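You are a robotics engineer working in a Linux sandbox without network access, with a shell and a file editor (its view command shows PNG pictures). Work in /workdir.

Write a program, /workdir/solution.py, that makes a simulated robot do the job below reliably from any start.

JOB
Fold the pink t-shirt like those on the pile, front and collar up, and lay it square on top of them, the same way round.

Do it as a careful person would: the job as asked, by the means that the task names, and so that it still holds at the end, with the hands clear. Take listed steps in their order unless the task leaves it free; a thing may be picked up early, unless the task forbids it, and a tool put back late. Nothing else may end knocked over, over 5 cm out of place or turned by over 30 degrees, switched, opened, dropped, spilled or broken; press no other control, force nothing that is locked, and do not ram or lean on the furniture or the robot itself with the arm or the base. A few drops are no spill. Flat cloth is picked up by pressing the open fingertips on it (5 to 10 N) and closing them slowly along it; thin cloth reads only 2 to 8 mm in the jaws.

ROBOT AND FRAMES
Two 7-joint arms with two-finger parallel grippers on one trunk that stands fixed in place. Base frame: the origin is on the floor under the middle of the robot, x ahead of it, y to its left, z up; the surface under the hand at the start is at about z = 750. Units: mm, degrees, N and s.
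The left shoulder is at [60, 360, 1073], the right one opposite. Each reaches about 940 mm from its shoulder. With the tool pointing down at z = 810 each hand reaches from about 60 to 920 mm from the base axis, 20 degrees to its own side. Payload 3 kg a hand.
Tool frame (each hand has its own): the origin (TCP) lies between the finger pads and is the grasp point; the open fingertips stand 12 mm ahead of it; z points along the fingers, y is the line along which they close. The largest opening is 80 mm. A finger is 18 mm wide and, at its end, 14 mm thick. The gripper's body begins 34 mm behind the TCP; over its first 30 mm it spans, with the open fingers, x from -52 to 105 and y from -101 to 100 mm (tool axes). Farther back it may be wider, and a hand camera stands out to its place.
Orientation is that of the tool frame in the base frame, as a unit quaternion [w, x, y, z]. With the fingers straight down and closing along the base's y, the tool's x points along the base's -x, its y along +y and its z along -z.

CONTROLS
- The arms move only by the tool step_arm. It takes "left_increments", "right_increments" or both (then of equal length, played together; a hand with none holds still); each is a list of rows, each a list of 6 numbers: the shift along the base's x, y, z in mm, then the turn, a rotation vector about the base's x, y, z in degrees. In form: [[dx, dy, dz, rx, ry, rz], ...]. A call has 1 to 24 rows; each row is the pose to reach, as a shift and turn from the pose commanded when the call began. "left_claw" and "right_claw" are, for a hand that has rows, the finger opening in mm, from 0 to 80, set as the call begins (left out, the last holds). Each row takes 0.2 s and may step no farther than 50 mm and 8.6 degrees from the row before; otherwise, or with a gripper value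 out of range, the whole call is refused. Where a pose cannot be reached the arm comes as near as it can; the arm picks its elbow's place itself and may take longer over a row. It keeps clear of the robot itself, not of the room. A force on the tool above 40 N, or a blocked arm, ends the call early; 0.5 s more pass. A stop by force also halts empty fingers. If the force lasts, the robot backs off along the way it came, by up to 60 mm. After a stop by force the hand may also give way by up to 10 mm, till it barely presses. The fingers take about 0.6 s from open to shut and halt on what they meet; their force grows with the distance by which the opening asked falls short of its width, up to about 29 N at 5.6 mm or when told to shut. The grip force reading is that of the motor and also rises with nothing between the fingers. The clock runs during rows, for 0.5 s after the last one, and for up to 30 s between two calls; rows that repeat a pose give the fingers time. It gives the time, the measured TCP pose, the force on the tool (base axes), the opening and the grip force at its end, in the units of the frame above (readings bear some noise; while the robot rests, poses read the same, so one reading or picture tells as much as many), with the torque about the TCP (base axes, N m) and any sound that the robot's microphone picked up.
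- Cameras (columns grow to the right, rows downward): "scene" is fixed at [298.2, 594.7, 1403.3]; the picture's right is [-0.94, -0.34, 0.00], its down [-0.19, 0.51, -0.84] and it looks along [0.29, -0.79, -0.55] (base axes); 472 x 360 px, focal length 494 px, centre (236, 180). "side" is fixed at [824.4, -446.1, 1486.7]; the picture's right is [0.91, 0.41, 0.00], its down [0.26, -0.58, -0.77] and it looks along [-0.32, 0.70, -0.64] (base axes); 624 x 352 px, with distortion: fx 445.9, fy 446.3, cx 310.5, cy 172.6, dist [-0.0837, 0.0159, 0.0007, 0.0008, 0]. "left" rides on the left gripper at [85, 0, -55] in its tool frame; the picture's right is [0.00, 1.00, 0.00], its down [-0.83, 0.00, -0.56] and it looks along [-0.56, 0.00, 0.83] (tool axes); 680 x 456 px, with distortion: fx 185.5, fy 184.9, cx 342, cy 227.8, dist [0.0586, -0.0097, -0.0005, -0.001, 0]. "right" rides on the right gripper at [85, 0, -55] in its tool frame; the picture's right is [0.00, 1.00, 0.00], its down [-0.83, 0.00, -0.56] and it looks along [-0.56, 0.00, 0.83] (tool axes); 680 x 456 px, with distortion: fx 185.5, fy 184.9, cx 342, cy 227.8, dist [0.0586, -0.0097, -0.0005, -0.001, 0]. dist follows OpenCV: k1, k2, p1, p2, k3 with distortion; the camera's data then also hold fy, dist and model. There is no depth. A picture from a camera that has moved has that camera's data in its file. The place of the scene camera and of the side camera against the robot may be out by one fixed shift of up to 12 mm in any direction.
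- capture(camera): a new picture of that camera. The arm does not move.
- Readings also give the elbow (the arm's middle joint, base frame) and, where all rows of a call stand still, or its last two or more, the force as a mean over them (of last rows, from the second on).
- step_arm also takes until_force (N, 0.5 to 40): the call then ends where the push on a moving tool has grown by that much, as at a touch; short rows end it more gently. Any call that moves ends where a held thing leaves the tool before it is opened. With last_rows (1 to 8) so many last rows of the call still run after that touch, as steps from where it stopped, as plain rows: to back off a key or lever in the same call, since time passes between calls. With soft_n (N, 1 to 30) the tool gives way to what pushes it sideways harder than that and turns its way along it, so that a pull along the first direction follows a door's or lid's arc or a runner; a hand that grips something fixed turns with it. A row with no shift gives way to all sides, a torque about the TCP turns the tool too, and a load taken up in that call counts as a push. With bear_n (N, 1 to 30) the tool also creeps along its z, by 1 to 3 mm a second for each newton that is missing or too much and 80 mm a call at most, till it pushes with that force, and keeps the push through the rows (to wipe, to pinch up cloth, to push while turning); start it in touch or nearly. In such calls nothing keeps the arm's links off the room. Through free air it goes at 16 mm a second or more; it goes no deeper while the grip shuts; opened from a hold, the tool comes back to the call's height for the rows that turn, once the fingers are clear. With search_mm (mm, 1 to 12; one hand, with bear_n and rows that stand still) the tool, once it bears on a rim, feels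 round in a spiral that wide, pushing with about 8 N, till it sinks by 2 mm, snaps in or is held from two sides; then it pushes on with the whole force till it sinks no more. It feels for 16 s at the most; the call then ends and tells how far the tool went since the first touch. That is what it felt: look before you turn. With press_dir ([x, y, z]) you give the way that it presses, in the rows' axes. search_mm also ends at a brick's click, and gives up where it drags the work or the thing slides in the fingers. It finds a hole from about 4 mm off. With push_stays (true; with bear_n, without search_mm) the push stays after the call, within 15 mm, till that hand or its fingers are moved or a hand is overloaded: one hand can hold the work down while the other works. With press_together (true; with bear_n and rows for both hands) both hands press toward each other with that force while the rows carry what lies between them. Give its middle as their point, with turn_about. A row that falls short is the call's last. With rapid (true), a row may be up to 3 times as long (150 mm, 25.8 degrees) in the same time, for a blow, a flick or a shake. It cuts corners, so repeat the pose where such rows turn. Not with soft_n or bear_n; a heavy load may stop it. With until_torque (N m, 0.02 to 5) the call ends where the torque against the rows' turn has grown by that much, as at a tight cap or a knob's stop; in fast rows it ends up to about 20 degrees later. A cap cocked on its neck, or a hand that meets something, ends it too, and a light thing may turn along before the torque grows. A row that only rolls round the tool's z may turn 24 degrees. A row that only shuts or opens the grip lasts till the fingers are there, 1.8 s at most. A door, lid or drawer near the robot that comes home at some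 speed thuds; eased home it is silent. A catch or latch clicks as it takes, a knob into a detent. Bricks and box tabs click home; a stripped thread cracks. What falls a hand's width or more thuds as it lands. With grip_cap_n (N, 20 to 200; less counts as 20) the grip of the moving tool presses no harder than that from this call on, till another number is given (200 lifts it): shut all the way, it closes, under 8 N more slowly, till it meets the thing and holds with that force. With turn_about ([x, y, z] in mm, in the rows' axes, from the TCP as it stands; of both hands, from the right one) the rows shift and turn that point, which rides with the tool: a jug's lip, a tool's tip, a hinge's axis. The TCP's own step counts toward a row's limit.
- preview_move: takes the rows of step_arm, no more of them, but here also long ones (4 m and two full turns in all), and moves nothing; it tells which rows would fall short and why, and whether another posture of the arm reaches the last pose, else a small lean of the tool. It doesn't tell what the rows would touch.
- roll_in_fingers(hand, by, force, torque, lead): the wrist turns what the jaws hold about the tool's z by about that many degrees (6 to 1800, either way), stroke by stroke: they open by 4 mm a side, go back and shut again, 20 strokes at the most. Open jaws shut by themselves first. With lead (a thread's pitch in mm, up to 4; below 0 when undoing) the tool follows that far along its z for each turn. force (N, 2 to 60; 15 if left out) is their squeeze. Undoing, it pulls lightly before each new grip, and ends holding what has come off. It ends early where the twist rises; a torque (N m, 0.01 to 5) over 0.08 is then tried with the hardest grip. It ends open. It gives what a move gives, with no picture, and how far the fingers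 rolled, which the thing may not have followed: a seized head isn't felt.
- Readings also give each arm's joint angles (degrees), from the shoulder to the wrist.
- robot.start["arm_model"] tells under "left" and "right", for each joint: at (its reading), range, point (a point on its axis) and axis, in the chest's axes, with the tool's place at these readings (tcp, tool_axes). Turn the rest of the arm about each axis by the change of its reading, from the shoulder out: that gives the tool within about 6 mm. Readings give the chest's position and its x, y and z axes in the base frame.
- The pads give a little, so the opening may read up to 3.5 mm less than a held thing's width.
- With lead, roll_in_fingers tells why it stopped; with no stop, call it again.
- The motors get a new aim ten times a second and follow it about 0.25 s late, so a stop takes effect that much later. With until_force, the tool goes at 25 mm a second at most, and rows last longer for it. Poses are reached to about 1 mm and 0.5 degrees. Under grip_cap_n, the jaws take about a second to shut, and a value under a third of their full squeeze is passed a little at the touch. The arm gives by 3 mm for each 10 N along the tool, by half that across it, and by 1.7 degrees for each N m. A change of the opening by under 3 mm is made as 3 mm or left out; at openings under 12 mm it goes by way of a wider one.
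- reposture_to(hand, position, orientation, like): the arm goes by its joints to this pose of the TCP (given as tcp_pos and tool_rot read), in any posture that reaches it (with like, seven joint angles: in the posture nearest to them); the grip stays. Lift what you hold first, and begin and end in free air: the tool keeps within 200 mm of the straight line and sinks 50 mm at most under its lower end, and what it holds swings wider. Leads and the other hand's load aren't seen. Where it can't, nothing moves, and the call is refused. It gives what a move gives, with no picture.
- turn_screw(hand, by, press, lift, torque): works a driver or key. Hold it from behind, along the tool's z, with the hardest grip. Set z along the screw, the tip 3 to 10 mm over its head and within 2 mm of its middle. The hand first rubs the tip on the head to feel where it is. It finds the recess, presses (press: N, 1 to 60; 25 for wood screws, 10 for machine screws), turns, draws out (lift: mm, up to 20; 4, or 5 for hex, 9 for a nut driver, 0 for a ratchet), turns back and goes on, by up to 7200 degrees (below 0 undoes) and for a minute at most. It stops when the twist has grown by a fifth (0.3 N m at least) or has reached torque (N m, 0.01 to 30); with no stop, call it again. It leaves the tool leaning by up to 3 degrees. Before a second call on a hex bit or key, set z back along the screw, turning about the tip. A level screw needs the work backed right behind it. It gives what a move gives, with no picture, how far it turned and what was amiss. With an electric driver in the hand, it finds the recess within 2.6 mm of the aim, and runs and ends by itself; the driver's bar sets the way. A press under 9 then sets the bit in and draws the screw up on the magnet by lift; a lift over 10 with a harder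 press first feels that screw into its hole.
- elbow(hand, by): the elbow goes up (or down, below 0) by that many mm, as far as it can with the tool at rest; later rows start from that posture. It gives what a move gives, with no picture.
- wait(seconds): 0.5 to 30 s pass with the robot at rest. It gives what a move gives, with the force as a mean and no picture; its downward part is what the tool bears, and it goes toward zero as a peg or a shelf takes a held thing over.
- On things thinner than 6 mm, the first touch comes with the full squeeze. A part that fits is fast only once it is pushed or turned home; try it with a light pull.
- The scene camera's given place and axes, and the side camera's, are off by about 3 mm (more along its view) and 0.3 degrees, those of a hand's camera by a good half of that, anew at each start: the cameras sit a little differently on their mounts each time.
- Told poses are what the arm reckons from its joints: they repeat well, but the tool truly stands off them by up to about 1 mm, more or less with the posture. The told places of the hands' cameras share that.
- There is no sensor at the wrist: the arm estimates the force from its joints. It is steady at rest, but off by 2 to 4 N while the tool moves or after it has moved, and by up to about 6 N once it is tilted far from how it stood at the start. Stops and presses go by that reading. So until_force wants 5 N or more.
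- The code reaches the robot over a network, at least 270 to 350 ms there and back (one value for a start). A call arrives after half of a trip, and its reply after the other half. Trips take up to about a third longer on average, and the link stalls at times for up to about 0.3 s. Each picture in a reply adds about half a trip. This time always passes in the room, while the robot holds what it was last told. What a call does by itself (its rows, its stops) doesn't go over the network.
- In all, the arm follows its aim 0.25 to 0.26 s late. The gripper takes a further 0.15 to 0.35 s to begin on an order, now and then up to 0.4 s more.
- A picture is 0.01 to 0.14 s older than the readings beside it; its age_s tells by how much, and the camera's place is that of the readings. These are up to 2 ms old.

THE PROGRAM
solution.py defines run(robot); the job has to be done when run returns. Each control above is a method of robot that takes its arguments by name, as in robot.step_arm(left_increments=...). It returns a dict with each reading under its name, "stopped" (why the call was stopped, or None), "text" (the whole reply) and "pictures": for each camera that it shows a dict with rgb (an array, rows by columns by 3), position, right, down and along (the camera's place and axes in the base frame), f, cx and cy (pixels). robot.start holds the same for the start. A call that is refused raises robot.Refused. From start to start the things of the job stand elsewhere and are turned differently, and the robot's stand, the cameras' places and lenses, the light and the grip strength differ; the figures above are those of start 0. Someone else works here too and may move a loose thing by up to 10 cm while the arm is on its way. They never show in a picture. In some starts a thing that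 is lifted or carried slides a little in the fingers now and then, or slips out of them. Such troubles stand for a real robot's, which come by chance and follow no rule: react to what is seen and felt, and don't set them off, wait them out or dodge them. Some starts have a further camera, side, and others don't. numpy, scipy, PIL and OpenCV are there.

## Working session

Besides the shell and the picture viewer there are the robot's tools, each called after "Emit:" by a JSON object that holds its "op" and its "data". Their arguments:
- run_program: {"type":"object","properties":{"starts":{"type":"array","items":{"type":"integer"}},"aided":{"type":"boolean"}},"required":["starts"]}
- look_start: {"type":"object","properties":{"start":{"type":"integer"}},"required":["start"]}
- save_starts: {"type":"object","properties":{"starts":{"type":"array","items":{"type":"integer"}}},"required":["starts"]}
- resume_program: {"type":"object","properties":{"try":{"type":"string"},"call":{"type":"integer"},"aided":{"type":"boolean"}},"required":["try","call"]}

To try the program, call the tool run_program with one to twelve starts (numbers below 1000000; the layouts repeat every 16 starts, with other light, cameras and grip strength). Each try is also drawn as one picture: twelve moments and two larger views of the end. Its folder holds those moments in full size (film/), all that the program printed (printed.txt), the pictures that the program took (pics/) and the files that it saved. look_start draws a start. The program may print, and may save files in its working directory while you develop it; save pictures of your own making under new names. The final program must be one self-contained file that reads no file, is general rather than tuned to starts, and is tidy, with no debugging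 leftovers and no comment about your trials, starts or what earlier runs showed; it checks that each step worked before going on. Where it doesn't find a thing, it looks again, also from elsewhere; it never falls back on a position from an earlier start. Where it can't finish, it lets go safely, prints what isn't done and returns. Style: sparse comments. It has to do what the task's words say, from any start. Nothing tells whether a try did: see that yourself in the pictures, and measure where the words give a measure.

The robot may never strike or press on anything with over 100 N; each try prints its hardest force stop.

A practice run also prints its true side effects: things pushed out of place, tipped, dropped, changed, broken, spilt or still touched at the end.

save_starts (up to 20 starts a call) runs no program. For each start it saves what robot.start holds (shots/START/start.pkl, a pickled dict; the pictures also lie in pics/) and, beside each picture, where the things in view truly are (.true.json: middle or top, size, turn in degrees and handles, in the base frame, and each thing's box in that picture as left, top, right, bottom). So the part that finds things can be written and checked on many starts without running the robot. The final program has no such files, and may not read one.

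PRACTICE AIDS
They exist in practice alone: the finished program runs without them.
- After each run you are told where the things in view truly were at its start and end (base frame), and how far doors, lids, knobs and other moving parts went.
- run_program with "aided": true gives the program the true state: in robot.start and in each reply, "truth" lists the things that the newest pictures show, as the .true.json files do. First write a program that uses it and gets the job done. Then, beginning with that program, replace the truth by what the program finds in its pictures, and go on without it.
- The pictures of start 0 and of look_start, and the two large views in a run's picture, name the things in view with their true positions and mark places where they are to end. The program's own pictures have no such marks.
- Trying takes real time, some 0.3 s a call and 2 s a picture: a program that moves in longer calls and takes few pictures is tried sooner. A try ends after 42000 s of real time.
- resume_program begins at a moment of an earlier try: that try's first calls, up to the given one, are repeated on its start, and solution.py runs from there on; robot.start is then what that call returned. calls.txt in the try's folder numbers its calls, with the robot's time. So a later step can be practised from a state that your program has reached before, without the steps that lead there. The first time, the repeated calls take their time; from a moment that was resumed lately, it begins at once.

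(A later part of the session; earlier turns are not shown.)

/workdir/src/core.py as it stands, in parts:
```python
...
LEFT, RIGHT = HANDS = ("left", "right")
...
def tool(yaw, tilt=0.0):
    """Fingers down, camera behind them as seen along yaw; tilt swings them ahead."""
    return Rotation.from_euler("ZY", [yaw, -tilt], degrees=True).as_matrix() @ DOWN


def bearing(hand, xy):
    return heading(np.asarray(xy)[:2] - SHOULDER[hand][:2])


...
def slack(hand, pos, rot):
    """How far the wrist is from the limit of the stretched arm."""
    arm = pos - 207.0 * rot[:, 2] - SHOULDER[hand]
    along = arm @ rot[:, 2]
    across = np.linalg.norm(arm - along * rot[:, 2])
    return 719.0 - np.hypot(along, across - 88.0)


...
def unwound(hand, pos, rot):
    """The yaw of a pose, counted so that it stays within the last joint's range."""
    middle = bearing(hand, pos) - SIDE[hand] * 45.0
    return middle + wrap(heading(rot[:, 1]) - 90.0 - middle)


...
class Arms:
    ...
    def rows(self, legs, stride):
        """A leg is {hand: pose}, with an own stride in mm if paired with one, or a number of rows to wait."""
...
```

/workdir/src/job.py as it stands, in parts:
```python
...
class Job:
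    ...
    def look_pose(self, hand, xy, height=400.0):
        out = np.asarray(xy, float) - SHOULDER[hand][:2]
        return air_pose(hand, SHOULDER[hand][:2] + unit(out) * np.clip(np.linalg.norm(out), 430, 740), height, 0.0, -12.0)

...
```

View /workdir/v/a.png

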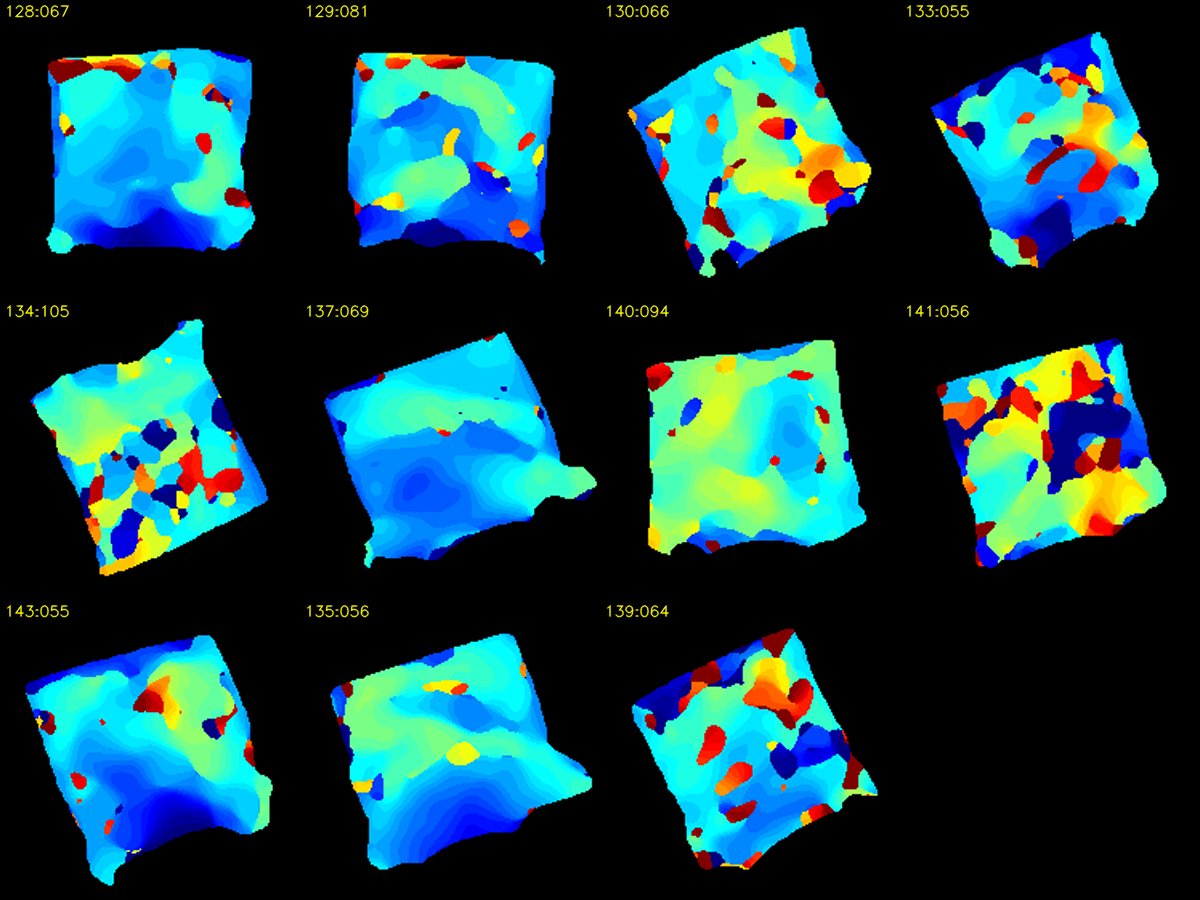

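```bash
cd /workdir && tail -4 runs/018_start4/calls.txt | cut -c1-900; grep "#12" runs/018_start{20,36}/log.txt; python - <<'E'
exec(''.join(open('/workdir/src/%s.py'%n).read() for n in('core','shirt','job')))
a=Arms.__new__(Arms); rot=tool(bearing(RIGHT,(888,-102))+180,-32); a.pose={RIGHT:(np.array([819,-31,878.]),rot),LEFT:(np.array([744,418,1161.]),tool(0,-12))}
j=Job.__new__(Job); g=j.look_pose(RIGHT,np.array([946+50,-60.]),330)
for r in a.rows([{RIGHT:g}],130): print(r[RIGHT][0].round(),r[RIGHT][1][:,2].round(2),round(slack(RIGHT,*r[RIGHT])),round(unwound(RIGHT,*r[RIGHT])))
E
```

```text
9 13.5 s step_arm
10 17.5 s step_arm
11 18.7 s step_arm
12 21.2 s step_arm
runs/018_start20/log.txt:#12 view_from_above<find_pile t=21.0 +2.6 10r 6s r [781,-97,1014] f[0,1,-1] g80.0 j3=-18 
runs/018_start36/log.txt:#12 view_from_above<find_pile t=19.9 +2.4 10r 6s r [777,-104,1022] f[0,-2,1] g80.0 j3=-17 
[814. -41. 899.] [ 0.57 -0.02 -0.82] 81 178
[808. -52. 921.] [ 0.57 -0.19 -0.8 ] 79 158
[803. -62. 942.] [ 0.51 -0.34 -0.79] 67 138
[798. -72. 964.] [ 0.41 -0.45 -0.79] 49 119
[792. -83. 985.] [ 0.28 -0.51 -0.82] 27 99
[ 787.  -93. 1006.] [ 0.14 -0.5  -0.86] 8 78
[ 782. -104. 1028.] [ 0.02 -0.43 -0.9 ] -6 57
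[ 776. -114. 1049.] [-0.06 -0.3  -0.95] -10 37
[ 771. -124. 1071.] [-0.1  -0.14 -0.99] -3 18
[ 766. -135. 1092.] [-0.08  0.04 -1.  ] 15 0
```

```bash
cd /workdir && cat build.sh && wc -l src/*.py && cat src/core.py
```

```text
#!/bin/sh
# build.sh [extra files]
cd /workdir; f=""; for x in "$@"; do f="$f src/$x.py"; done
cat src/core.py src/shirt.py src/job.py $f > solution.py
    55 src/base0.py
   398 src/core.py
   338 src/core_v1.py
    72 src/debug.py
    54 src/e1.py
   106 src/e2.py
    42 src/e3.py
    56 src/ghost.py
   542 src/job.py
   426 src/job_013.py
   483 src/job_015.py
   494 src/job_016.py
   542 src/job_017.py
   470 src/last_e2_solution.py
    23 src/probe.py
    31 src/probe2.py
    12 src/real1.py
   241 src/shirt.py
   152 src/shirt_013.py
   208 src/shirt_015.py
   222 src/shirt_016.py
   241 src/shirt_017.py
     7 src/var1.py
  5215 total
"""Spread a crumpled t-shirt, fold it and stack it on the pile of folded ones."""
import itertools

import cv2
import numpy as np
from scipy import ndimage, optimize, stats
from scipy.spatial.transform import Rotation

LEFT, RIGHT = HANDS = ("left", "right")
OTHER = {LEFT: RIGHT, RIGHT: LEFT}
SIDE = {LEFT: 1.0, RIGHT: -1.0}
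SHOULDER = {LEFT: np.array([60.0, 360.0, 1073.0]), RIGHT: np.array([60.0, -360.0, 1073.0])}
TABLE_Z = 750.0
FINGERTIP = 12.0
NEAREST = 290.0
PINCH_REACH, LOW_REACH, HIGH_REACH = 835.0, 865.0, 900.0
DOWN = np.diag([-1.0, 1.0, -1.0])

SOFTNESS = 14.0

CELL = 2.0
GRID_X = np.arange(100.0, 1250.0, CELL)
GRID_Y = np.arange(-1000.0, 850.0, CELL)


class Trouble(Exception):
    """The job cannot go on."""


class Mishap(Exception):
    """A step failed and can be made good."""


# ---------------------------------------------------------------- geometry

def unit(v):
    v = np.asarray(v, float)
    return v / max(np.linalg.norm(v), 1e-9)


def heading(v):
    return np.degrees(np.arctan2(v[1], v[0]))


def direction(angle):
    return np.array([np.cos(np.radians(angle)), np.sin(np.radians(angle))])


def normal(v):
    return np.array([-v[1], v[0]])


def wrap(angle, period=360.0):
    return (angle + period / 2) % period - period / 2


def turned(points, angle):
    d = direction(angle)
    return np.asarray(points, float) @ np.array([d, normal(d)])


def at(xy, height):
    return np.array([xy[0], xy[1], TABLE_Z + height])


def rotation(vector):
    return Rotation.from_rotvec(vector).as_matrix()


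def tool(yaw, tilt=0.0):
    """Fingers down, camera behind them as seen along yaw; tilt swings them ahead."""
    return Rotation.from_euler("ZY", [yaw, -tilt], degrees=True).as_matrix() @ DOWN


def bearing(hand, xy):
    return heading(np.asarray(xy)[:2] - SHOULDER[hand][:2])


def radius(hand, xy):
    return np.linalg.norm(np.asarray(xy)[..., :2] - SHOULDER[hand][:2], axis=-1)


def slack(hand, pos, rot):
    """How far the wrist is from the limit of the stretched arm."""
    arm = pos - 207.0 * rot[:, 2] - SHOULDER[hand]
    along = arm @ rot[:, 2]
    across = np.linalg.norm(arm - along * rot[:, 2])
    return 719.0 - np.hypot(along, across - 88.0)


def air_pose(hand, xy, height, yaw, tilt=0.0):
    """Fingertips at the given height; leans outward as the reach demands, and rises if the lean needs room."""
    axis = np.append(-normal(direction(bearing(hand, xy))), 0.0)
    for lean in np.arange(0.0, min(75.0, 38.0 + 0.5 * height), 2.0):
        rot = rotation(axis * np.radians(lean)) @ tool(yaw, tilt)
        pos = at(xy, max(height, 2.0 * (lean - 19.0))) - FINGERTIP * rot[:, 2]
        if slack(hand, pos, rot) > 12:
            break
    return pos, rot


def press_pose(hand, xy, height, yaw, tilt=0.0):
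    """Level fingertips at the given height; strays from the tilt, then from the yaw, as the reach demands."""
    natural = bearing(hand, xy)
    for swerve in range(0, 91, 10):
        turn = yaw + np.clip(wrap(natural - yaw, 180.0), -swerve, swerve)
        for slant in sorted(range(-32, 21, 4), key=lambda t: abs(t - tilt)):
            rot = tool(turn, slant)
            pos = at(xy, height + 7.0 * abs(np.sin(np.radians(slant)))) - FINGERTIP * rot[:, 2]
            if slack(hand, pos, rot) > 7:
                return pos, rot
    return air_pose(hand, xy, height, yaw)


def twist(hand, xy, yaw):
    """How far the last joint stands from the middle of its range."""
    return abs(yaw - bearing(hand, xy) + SIDE[hand] * 45.0)


def unwound(hand, pos, rot):
    """The yaw of a pose, counted so that it stays within the last joint's range."""
    middle = bearing(hand, pos) - SIDE[hand] * 45.0
    return middle + wrap(heading(rot[:, 1]) - 90.0 - middle)


def easy_yaw(hand, xy, ridge, swing=0.0, goal=None, facing=None):
    """A yaw that pinches up a ridge of this heading and leaves room for a swing on the way to the goal."""
    def strain(yaw):
        worst = max(twist(hand, xy, yaw), twist(hand, xy if goal is None else goal, yaw + swing))
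        liked = bearing(hand, xy) / 2 if facing is None else heading(facing - xy)
        return worst + 5 * max(worst - 140, 0) - (25 if facing is None else 90) * np.cos(np.radians(yaw + swing / 2 - liked))

    return min(wrap(ridge, 180.0) + np.array([-180.0, 0.0, 180.0]), key=strain)


def reach_margin(hand, xy, limit):
    r = radius(hand, xy)
    return np.minimum(limit - r, r - NEAREST)


def pair_margin(left, right, limit):
    """How well both hands can be at these places at once: their reach, and how far they are from crossing."""
    rays = [(left + right) / 2 - SHOULDER[hand][:2] for hand in HANDS]
    ahead = sum(ray / np.linalg.norm(ray, axis=-1, keepdims=True).clip(min=1) for ray in rays)
    apart = left - right
    abreast = (ahead[..., 0] * apart[..., 1] - ahead[..., 1] * apart[..., 0]) / np.linalg.norm(ahead, axis=-1).clip(min=0.1)
    return np.min([reach_margin(LEFT, left, limit), reach_margin(RIGHT, right, limit), 0.8 * (abreast - 55.0)], axis=0)


# ---------------------------------------------------------------- pictures

def project(pic, points):
    d = points - pic["position"]
    depth = d @ pic["along"]
    ahead = depth > 1.0
    depth = np.where(ahead, depth, 1.0)
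    x, y = d @ pic["right"] / depth, d @ pic["down"] / depth
    r2 = x * x + y * y
    if "dist" in pic:
        k1, k2, p1, p2, k3 = pic["dist"]
        gain = 1 + r2 * (k1 + r2 * (k2 + r2 * k3))
        x, y = (x * gain + 2 * p1 * x * y + p2 * (r2 + 2 * x * x),
                y * gain + p1 * (r2 + 2 * y * y) + 2 * p2 * x * y)
    ahead &= r2 < 5.5
    u = np.where(ahead, pic["cx"] + pic["f"] * x, -99.0)
    v = np.where(ahead, pic["cy"] + pic.get("fy", pic["f"]) * y, -99.0)
    return u.astype(np.float32), v.astype(np.float32)


def cells(xy):
    return (np.asarray(xy, float) - [GRID_X[0], GRID_Y[0]]) / CELL


def places(mask):
    return np.argwhere(mask) * CELL + [GRID_X[0], GRID_Y[0]]


def sample(grid, xy, outside=0.0):
    index = np.moveaxis(cells(xy), -1, 0)
    return ndimage.map_coordinates(grid, index.reshape(2, -1), order=1, cval=outside,
                                   output=float).reshape(index.shape[1:])


def drawn(polygon):
    mask = np.zeros((len(GRID_X), len(GRID_Y)), np.uint8)
    cv2.fillPoly(mask, [np.round(cells(polygon)[:, ::-1] * 16).astype(np.int32)], 1, shift=4)
    return mask > 0


def disc(radius):
    size = 2 * int(round(radius / CELL)) + 1
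    return cv2.getStructuringElement(cv2.MORPH_ELLIPSE, (size, size))


def opened(mask, radius):
    return cv2.morphologyEx(mask.astype(np.uint8), cv2.MORPH_OPEN, disc(radius)) > 0


def closed(mask, radius):
    return cv2.morphologyEx(mask.astype(np.uint8), cv2.MORPH_CLOSE, disc(radius)) > 0


def grown(mask, radius):
    return cv2.dilate(mask.astype(np.uint8), disc(radius)) > 0


def depth_inside(mask):
    """Signed distance to the mask's outline in mm, positive inside."""
    inner = cv2.distanceTransform(mask.astype(np.uint8), cv2.DIST_L2, 5)
    outer = cv2.distanceTransform((~mask).astype(np.uint8), cv2.DIST_L2, 5)
    return np.where(mask, inner - 0.5, 0.5 - outer) * CELL


def biggest(mask, within=None):
    count, labels = cv2.connectedComponents(mask.astype(np.uint8))
    sizes = np.bincount(labels[mask if within is None else mask & within], minlength=count)
    if count < 2 or sizes[1:].max() == 0:
        return np.zeros_like(mask)
    return labels == 1 + np.argmax(sizes[1:])


def outline(mask):
    contours, _ = cv2.findContours(mask.astype(np.uint8), cv2.RETR_EXTERNAL, cv2.CHAIN_APPROX_NONE)
    return max(contours, key=len)[:, 0, ::-1] * CELL + [GRID_X[0], GRID_Y[0]]


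def area(mask):
    return mask.sum() * CELL ** 2


class View:
    """A picture of a hand camera, laid onto a level plane and sorted by colour."""

    def __init__(self, pic, height=4.0):
        self.pic = pic
        step = 4
        x, y = np.meshgrid(GRID_X[0] + CELL * (np.arange(0, len(GRID_X) + step, step) + (step - 1) / 2),
                           GRID_Y[0] + CELL * (np.arange(0, len(GRID_Y) + step, step) + (step - 1) / 2),
                           indexing="ij")
        coarse = project(pic, np.dstack([x, y, np.full(x.shape, TABLE_Z + height)]))
        u, v = (cv2.resize(m, None, fx=step, fy=step)[:len(GRID_X), :len(GRID_Y)] for m in coarse)
        rows, columns = pic["rgb"].shape[:2]
        solid = cv2.erode((coarse[0] > -90).astype(np.uint8), np.ones((3, 3), np.uint8))
        solid = cv2.resize(solid, None, fx=step, fy=step, interpolation=cv2.INTER_NEAREST)
        self.seen = ((u > 1) & (u < columns - 2) & (v > 1) & (v < 0.8 * rows)
                     & (solid[:len(GRID_X), :len(GRID_Y)] > 0))
        smooth = cv2.GaussianBlur(pic["rgb"].astype(np.float32), (0, 0), 0.6)
        self.rgb = cv2.remap(smooth, u, v, cv2.INTER_LINEAR)
        log = np.log(self.rgb + 4.0)
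        red, blue = log[..., 0] - log[..., 1], log[..., 2] - log[..., 1]
        woody = self.seen & (red > 0.16) & (red < 0.42) & (blue < -0.24)
        if woody.sum() > 2000:
            red, blue = red + 0.25 - np.median(red[woody]), blue - 0.36 - np.median(blue[woody])
        self.red, self.blue, self.light = red, blue, log.mean(axis=2)
        self.wood = self.seen & (red > 0.15) & (red < 0.5) & (blue < -0.17)
        self.pink = self.seen & (red > 0.24) & (blue >= -0.17) & (self.rgb[..., 0] > 25)
        self.printed = self.seen & (red > 0.85)
        self.teal = self.seen & (red < -0.11) & (np.abs(blue) < 0.2) & (self.rgb[..., 1] > 35)


# ---------------------------------------------------------------- arms

class Arms:
    def __init__(self, robot):
        self.robot = robot
        self.last = robot.start
        self.pose = {hand: self.measured(hand) for hand in HANDS}

    def measured(self, hand):
        w, x, y, z = self.last[hand + "_tool_rot"]
        return np.array(self.last[hand + "_tcp_pos"], float), Rotation.from_quat([x, y, z, w]).as_matrix()

    @property
    def time(self):
        return self.last["t"]

    def pos(self, hand):
        return self.pose[hand][0].copy()

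    def yaw(self, hand):
        return unwound(hand, *self.pose[hand])

    def gap(self, hand):
        return self.last[hand + "_finger_gap"]

    def force(self, hand):
        return np.array(self.last[hand + "_force"], float)

    def shifted(self, hand, shift):
        return self.pose[hand][0] + shift, self.pose[hand][1]

    def rows(self, legs, stride):
        """A leg is {hand: pose}, with an own stride in mm if paired with one, or a number of rows to wait."""
        now, rows = dict(self.pose), []
        for leg in legs:
            if isinstance(leg, int):
                rows += [now] * leg
                continue
            leg, step = leg if isinstance(leg, tuple) else (leg, stride)
            goal = {**now, **leg}
            shift = {h: goal[h][0] - now[h][0] for h in HANDS}
            spin = {h: np.radians([0, 0, unwound(h, *goal[h]) - unwound(h, *now[h])]) for h in HANDS}
            tip = {h: Rotation.from_matrix(goal[h][1] @ (rotation(spin[h]) @ now[h][1]).T).as_rotvec() for h in HANDS}
            swing = np.radians(8.2 if stride <= 50 else 20.0)
            count = int(np.ceil(max(max(np.linalg.norm(shift[h]) / step, np.linalg.norm(abs(spin[h]) + abs(tip[h])) / swing, 1)
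                                    for h in HANDS)))
            for share in np.arange(1, count + 1) / count:
                rows.append({h: (now[h][0] + share * shift[h], rotation(share * tip[h]) @ rotation(share * spin[h]) @ now[h][1])
                             for h in HANDS})
            now = goal
        return rows

    def increments(self, rows, hands):
        call = {}
        for hand in hands:
            pos, rot = self.pose[hand]
            call[hand + "_increments"] = [
                [*map(float, row[hand][0] - pos),
                 *map(float, Rotation.from_matrix(row[hand][1] @ rot.T).as_rotvec(degrees=True))]
                for row in rows]
        return call

    def move(self, legs, jaws=None, stride=48.0, **options):
        """Play the legs; returns why the move ended early, or None."""
        jaws = jaws or {}
        hands = set(jaws)
        for leg in legs:
            if not isinstance(leg, int):
                hands |= set(leg[0] if isinstance(leg, tuple) else leg)
        if stride > 50:
            options["rapid"] = True
        rows = self.rows(legs, stride)
        for first in range(0, len(rows), 24):
            part = rows[first:first + 24]
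            claws = {hand + "_claw": float(jaws[hand]) for hand in jaws if first == 0}
            self.last = self.robot.step_arm(**self.increments(part, hands), **claws, **options)
            astray = False
            for hand in hands:
                measured = self.measured(hand)
                off = np.linalg.norm(measured[0] - part[-1][hand][0]) > 14
                free = off or self.last["stopped"] or "bear_n" in options
                self.pose[hand] = measured if free else part[-1][hand]
                astray |= bool(off)
            if self.last["stopped"] or (astray and "bear_n" not in options):
                return self.last["stopped"] or "an arm fell short"
        return None

    def untwist(self, hand):
        """Bring an elbow that has swung far out of the arm's plane back up."""
        if abs(self.last[hand + "_joint angles"][2]) < 80:
            return
        pos, rot = self.pose[hand]
        x, y, z, w = Rotation.from_matrix(rot).as_quat()
        like = [-bearing(hand, pos), 10.0, 0.0, 100.0, 0.0, 60.0, self.yaw(hand) - bearing(hand, pos)]
        try:
            self.last = self.robot.reposture_to(hand=hand, position=pos.tolist(), orientation=[w, x, y, z],
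                                                like=[float(angle) for angle in like])
            self.pose[hand] = self.measured(hand)
        except self.robot.Refused:
            pass

    def picture(self, camera):
        return self.robot.capture(camera=camera)["pictures"][camera]


# ---------------------------------------------------------------- table

class Table:
    """Where the table's top is, and how much of it is free."""

    def __init__(self, views):
        wood = np.any([v.wood for v in views], axis=0)
        pink = np.any([v.pink for v in views], axis=0)
        top = biggest(opened(closed(wood, 4), 14))
        if area(top) < 1e5:
            raise Trouble("the table is not in view")
        self.top = drawn(cv2.convexHull(outline(top).astype(np.float32))[:, 0])
        shirt = biggest(opened(pink & ~wood & self.top, 10))
        bare = closed(top | (grown(shirt, 30) & self.top), 10)
        self.free = biggest(opened(bare, 90), shirt if shirt.any() else None)
        self.free = grown(self.free, 45) & bare
        self.room = depth_inside(self.free)

    def best_place(self, margins, angles):
        """The spot and angle with the best soft minimum of margins(place), where place maps a point there."""
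        spots = np.stack(np.meshgrid(np.arange(250.0, 950.0, 10.0), np.arange(-600.0, 650.0, 10.0)), -1).reshape(-1, 2)
        spots = spots[sample(self.room, spots, -999) > 0]
        best = (-np.inf, None, None)
        for angle in angles:
            listed = np.clip(margins(lambda *xy: spots + turned(xy, angle)), -900, 900)
            score = -SOFTNESS * np.log(np.exp(-listed / SOFTNESS).sum(axis=0))
            i = np.argmax(score)
            if score[i] > best[0]:
                best = (score[i], spots[i], angle)
        return best

    def space(self, xy, needed=0.0):
        return sample(self.room, xy, -999) - needed
```

```bash
cd /workdir && cat src/shirt.py
```

```text
# ---------------------------------------------------------------- shirt

# Half the outline of a spread t-shirt: x runs from the hem to the collar, y to the side.
HEM, ARMPIT, CUFF, SLEEVE, SHOULDER_SEAM, COLLAR, NAPE = HALF_OUTLINE = np.array(
    [(-205, 157), (53, 157), (21, 208), (95, 245), (162, 152), (200, 54), (189, 25)], float)
BEND = 8.0


def mirrored(point, side):
    return np.asarray(point, float) * [1.0, side]


def along_polygon(polygon, count):
    ring = np.vstack([polygon, polygon[:1]])
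    way = np.append(0.0, np.cumsum(np.linalg.norm(np.diff(ring, axis=0), axis=1)))
    stops = np.linspace(0.0, way[-1], count, endpoint=False)
    return np.column_stack([np.interp(stops, way, ring[:, 0]), np.interp(stops, way, ring[:, 1])])


class Shirt:
    """The outline of a t-shirt that lies open, or with one crease, matched to what is seen."""

    ANCHOR = np.array([GRID_X.mean(), GRID_Y.mean()])
    POLYGON = np.vstack([HALF_OUTLINE, mirrored(HALF_OUTLINE[::-1], -1)])
    DEPTH = depth_inside(drawn(POLYGON + ANCHOR))
    RIM = along_polygon(POLYGON, 90)
    BODY = places(DEPTH > 0)[::37] - ANCHOR
    NO_CREASE = (0.0, 400.0)
    PLAY = np.array([np.inf, np.inf, np.inf, 0.14, 0.14, np.inf, np.inf])

    def __init__(self, mask):
        self.mask, self.edge, self.depth = mask, outline(mask), depth_inside(mask)
        self.samples = along_polygon(self.edge, 110)
        fits = [self.refine(start) for start in self.search()]
        self.error, values = min(fits, key=lambda fit: fit[0] + 0.8 * (fit[1][6] < 400))
        self.centre, self.angle, self.scale, self.crease = values[:2], values[2], values[3:5], values[5:]

    @classmethod
    def inside(cls, points, crease):
        n = direction(crease[0])
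        gap = crease[1] - points @ n
        layers = [sample(cls.DEPTH, p + cls.ANCHOR, -200) for p in (points, points + (2 * gap + BEND)[..., None] * n)]
        return np.minimum(np.maximum(*layers), gap)

    @staticmethod
    def creased(points, crease):
        n = direction(crease[0])
        over = np.clip(points @ n - crease[1], 0.0, None)
        return points - (over + np.clip(over - BEND, 0.0, None))[..., None] * n

    def search(self):
        middle, size, samples = places(self.mask).mean(axis=0), area(self.mask), self.samples[::2]
        angles = np.arange(0.0, 360.0, 10.0)
        turns = np.array([turned(samples - middle, -angle) for angle in angles])
        found = []
        for crease in [self.NO_CREASE] + [(a, d) for a in range(0, 360, 15) for d in range(5, 200, 27)]:
            points = self.creased(self.BODY, crease)
            single = (points == self.BODY).all(axis=1) | (sample(self.DEPTH, points + self.ANCHOR) < 0)
            if crease != self.NO_CREASE and abs(single.sum() * 37 * CELL ** 2 / size - 1) > 0.2:
                continue
            centre = points[single].mean(axis=0)
            errors = np.abs(self.inside(turns + centre, crease)).clip(max=40).mean(axis=1)
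            angle = angles[np.argmin(errors)]
            found.append((errors.min(), np.array([*(middle - turned(centre, angle)), angle, 1.0, 1.0, *crease])))
        return [found[0][1]] + [start for _, start in sorted(found[1:], key=lambda f: f[0])[:7]]

    def refine(self, start):
        free = 5 if start[6] >= 400 else 7

        def misfit(values):
            v = np.append(values, start[free:])
            seen = self.inside(turned(self.samples - v[:2], -v[2]) / v[3:5], v[5:])
            rim = sample(self.depth, v[:2] + turned(self.creased(self.RIM, v[5:]) * v[3:5], v[2]), -200)
            return np.concatenate([seen, rim.clip(max=0), np.repeat(v[3:5] - 1, 12) * 90])

        fit = optimize.least_squares(misfit, start[:free], loss="soft_l1", f_scale=4.0, max_nfev=25, ftol=1e-3,
                                     x_scale=[5, 5, 1.5, 0.02, 0.02, 2, 5][:free],
                                     bounds=(1 - self.PLAY[:free], 1 + self.PLAY[:free]))
        return np.abs(fit.fun[:-24]).clip(max=40).sum() / len(self.samples), np.append(fit.x, start[free:])

    def beyond(self, points):
        return points @ direction(self.crease[0]) - self.crease[1]

    def place(self, points):
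        return self.centre + turned(self.creased(np.asarray(points, float), self.crease) * self.scale, self.angle)

    def corner(self, point):
        """Where this corner of the shirt is, if it stands out of the outline by itself."""
        guess = self.place(point)
        tip = tip_near(self.mask, guess, guess - self.edge.mean(axis=0))
        twin = point - 2 * self.beyond(point) * direction(self.crease[0])
        covered = sample(self.DEPTH, twin + self.ANCHOR, -200) > 4 and abs(self.beyond(point)) > 25
        others = [mirrored(p, side) for p in (HEM, SLEEVE) for side in (1, -1)]
        crowded = np.sort(np.linalg.norm(self.place(others) - guess, axis=1))[1] < 66
        blunt = corner_angle(self.mask, tip) > (150 if self.error < 7.5 else 125)
        if self.error > 9.5 or covered or crowded or blunt or np.linalg.norm(tip - guess) > 40:
            return None
        return tip


def tip_near(mask, guess, outward):
    edge = outline(mask)
    gaps = np.linalg.norm(edge - guess, axis=1)
    near = edge[gaps < gaps.min() + 28]
    scores = near @ unit(outward)
    return near[scores > scores.max() - 1.5].mean(axis=0)


def corner_angle(mask, tip):
    return 360.0 * np.mean(sample(mask, tip + 45.0 * direction(np.arange(0.0, 360.0, 4.0)).T))


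def sharp_corners(mask):
    """The pointed places of an outline with their angles, the sharpest first."""
    ring = along_polygon(outline(mask), 300)
    angles, found = np.array([corner_angle(mask, p) for p in ring]), []
    for i in np.argsort(angles):
        if angles[i] < 118 and all(np.linalg.norm(ring[i] - tip) > 45 for tip, _ in found):
            found.append((ring[i], angles[i]))
    return found


class Piece:
    """Cloth on the table, measured along and across its own heading."""

    def see(self, mask):
        self.mask, self.points = mask, turned(places(mask) - self.centre, -self.angle)

    def place(self, *xy):
        return self.centre + turned(xy, self.angle)

    def extent(self, axis, sign, middle, span):
        band = self.points[np.abs(self.points[:, 1 - axis] - middle) < span]
        if len(band) < 10:
            raise Mishap("the shirt is not where it was laid")
        return sign * np.percentile(sign * band[:, axis], 99.6)

    def end(self, sign, across=0.0, span=10.0):
        return self.extent(0, sign, across, span)

    def side(self, sign, along, span=14.0):
        return self.extent(1, sign, along, span)


class Trunk(Piece):
    """The body of a shirt that lies open, whatever its sleeves do."""

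    def __init__(self, shirt):
        def on_sleeve(points):
            return (np.abs(points[:, 1]) > 148) & (points[:, 0] > 10)

        def misfit(v):
            local = turned(shirt.samples - v[:2], -v[2]) / v[3:]
            seen = sample(Shirt.DEPTH, local + Shirt.ANCHOR, -200)
            rim = sample(shirt.depth, v[:2] + turned(Shirt.RIM[~on_sleeve(Shirt.RIM)] * v[3:], v[2]), -200)
            return np.concatenate([np.where(on_sleeve(local), seen.clip(max=0), seen), rim.clip(max=0), (v[3:] - 1) * 100])

        middle = places(shirt.mask).mean(axis=0)
        fit = min((optimize.least_squares(misfit, [*middle, angle, 1, 1], loss="soft_l1", f_scale=4.0, max_nfev=25,
                                          ftol=1e-3, x_scale=[5, 5, 1.5, 0.02, 0.02])
                   for angle in shirt.angle + np.arange(0, 360, 90)), key=lambda fit: fit.cost)
        self.centre, self.angle, self.scale = fit.x[:2], fit.x[2], fit.x[3:]
        self.error = np.abs(fit.fun[:-2]).sum() / len(shirt.samples)
        self.see(shirt.mask)

    def hem_corner(self, side):
        zone = self.points[self.points[:, 0] < -110]
        scores = zone @ [-0.45, side]
        return self.place(*zone[scores > scores.max() - 2.5].mean(axis=0))

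    def sleeve_end(self, side):
        band = self.points[np.abs(self.points[:, 0] - 85) < 55]
        outer = band[side * band[:, 1] > side * self.side(side, 85, 55) - 10]
        return np.array([outer[:, 0].mean(), side * (side * outer[:, 1]).max()])


class Slab(Piece):
    """A folded, roughly oblong piece whose length runs near the given heading."""

    def __init__(self, mask, angle):
        core = biggest(opened(mask, 24))
        if not core.any():
            raise Mishap("the folded shirt is not in view")
        middle, _, turn = cv2.minAreaRect(outline(core).astype(np.float32))
        self.angle = angle + wrap(turn - angle, 90.0)
        self.centre = np.array(middle)
        for _ in range(2):
            self.see(core)
            low, high = self.end(-1, span=60), self.end(1, span=60)
            stations = np.arange(low + 25, high - 35, 6.0)
            if len(stations) < 5:
                raise Mishap("the folded shirt is too short")
            left, right = (np.array([self.side(side, x, 4) for x in stations]) for side in (1, -1))
            slope, offset = stats.theilslopes((left + right) / 2, stations, method="joint")[:2]
            self.centre = self.place((low + high) / 2, offset + slope * (low + high) / 2)
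            self.angle += np.degrees(np.arctan(slope))
        self.see(mask)
        low, high = self.end(-1, span=60), self.end(1, span=60)
        self.centre = self.place((low + high) / 2, 0)
        self.length, self.width = high - low + CELL, np.median(left - right) + CELL
        self.see(mask)
        self.overhang = (np.abs(self.points) - [self.length / 2, self.width / 2]).max()
        self.fill = area(mask) / (self.length * self.width)
        self.size = np.array([self.length, self.width])

    def corners(self):
        return self.centre + turned(self.size / 2 * [(1, 1), (1, -1), (-1, -1), (-1, 1)], self.angle)

    def furrows(self, view):
        """How dark the valleys in the middle of the top are, leaving out the print and the collar."""
        shade = cv2.GaussianBlur(np.log(view.rgb[..., 0] + 4.0), (0, 0), 1.0)
        zone = np.stack(np.meshgrid(np.linspace(20, self.length - 60, 80) - self.length / 2, np.linspace(-55, 55, 56)), -1)
        zone = self.centre + turned(zone.reshape(-1, 2), self.angle)
        zone = zone[sample(grown(closed(view.printed, 8), 6), zone) < 0.1]
        return np.percentile(sample(cv2.morphologyEx(shade, cv2.MORPH_BLACKHAT, disc(20)), zone), 90)


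class Pile(Slab):
    """The topmost folded shirt: its middle, size and the heading of its collar."""

    HEIGHT = 40.0
    ROUNDING = 15.0

    @classmethod
    def seen_in(cls, view):
        mask = biggest(opened(closed(view.teal, 4), 10))
        if 2.5e4 < area(mask) < 6e4 and not (grown(mask, 8) & ~view.seen).any():
            return cls(view, mask)
        return None

    def __init__(self, view, mask):
        _, size, angle = cv2.minAreaRect(outline(mask).astype(np.float32))
        super().__init__(mask, angle + 90.0 * (size[1] > size[0]))
        angle = self.angle
        detail = np.abs(view.light - cv2.GaussianBlur(view.light, (0, 0), 5))
        zone = np.stack(np.meshgrid(np.linspace(-75, -25, 25) + self.length / 2, np.linspace(-55, 55, 45)), -1)
        self.angle = max((angle, angle + 180.0), key=lambda a: sample(detail, self.centre + turned(zone, a)).mean())
        self.size = self.size + self.ROUNDING
        self.centre = self.place(3.0, 0.0)
```

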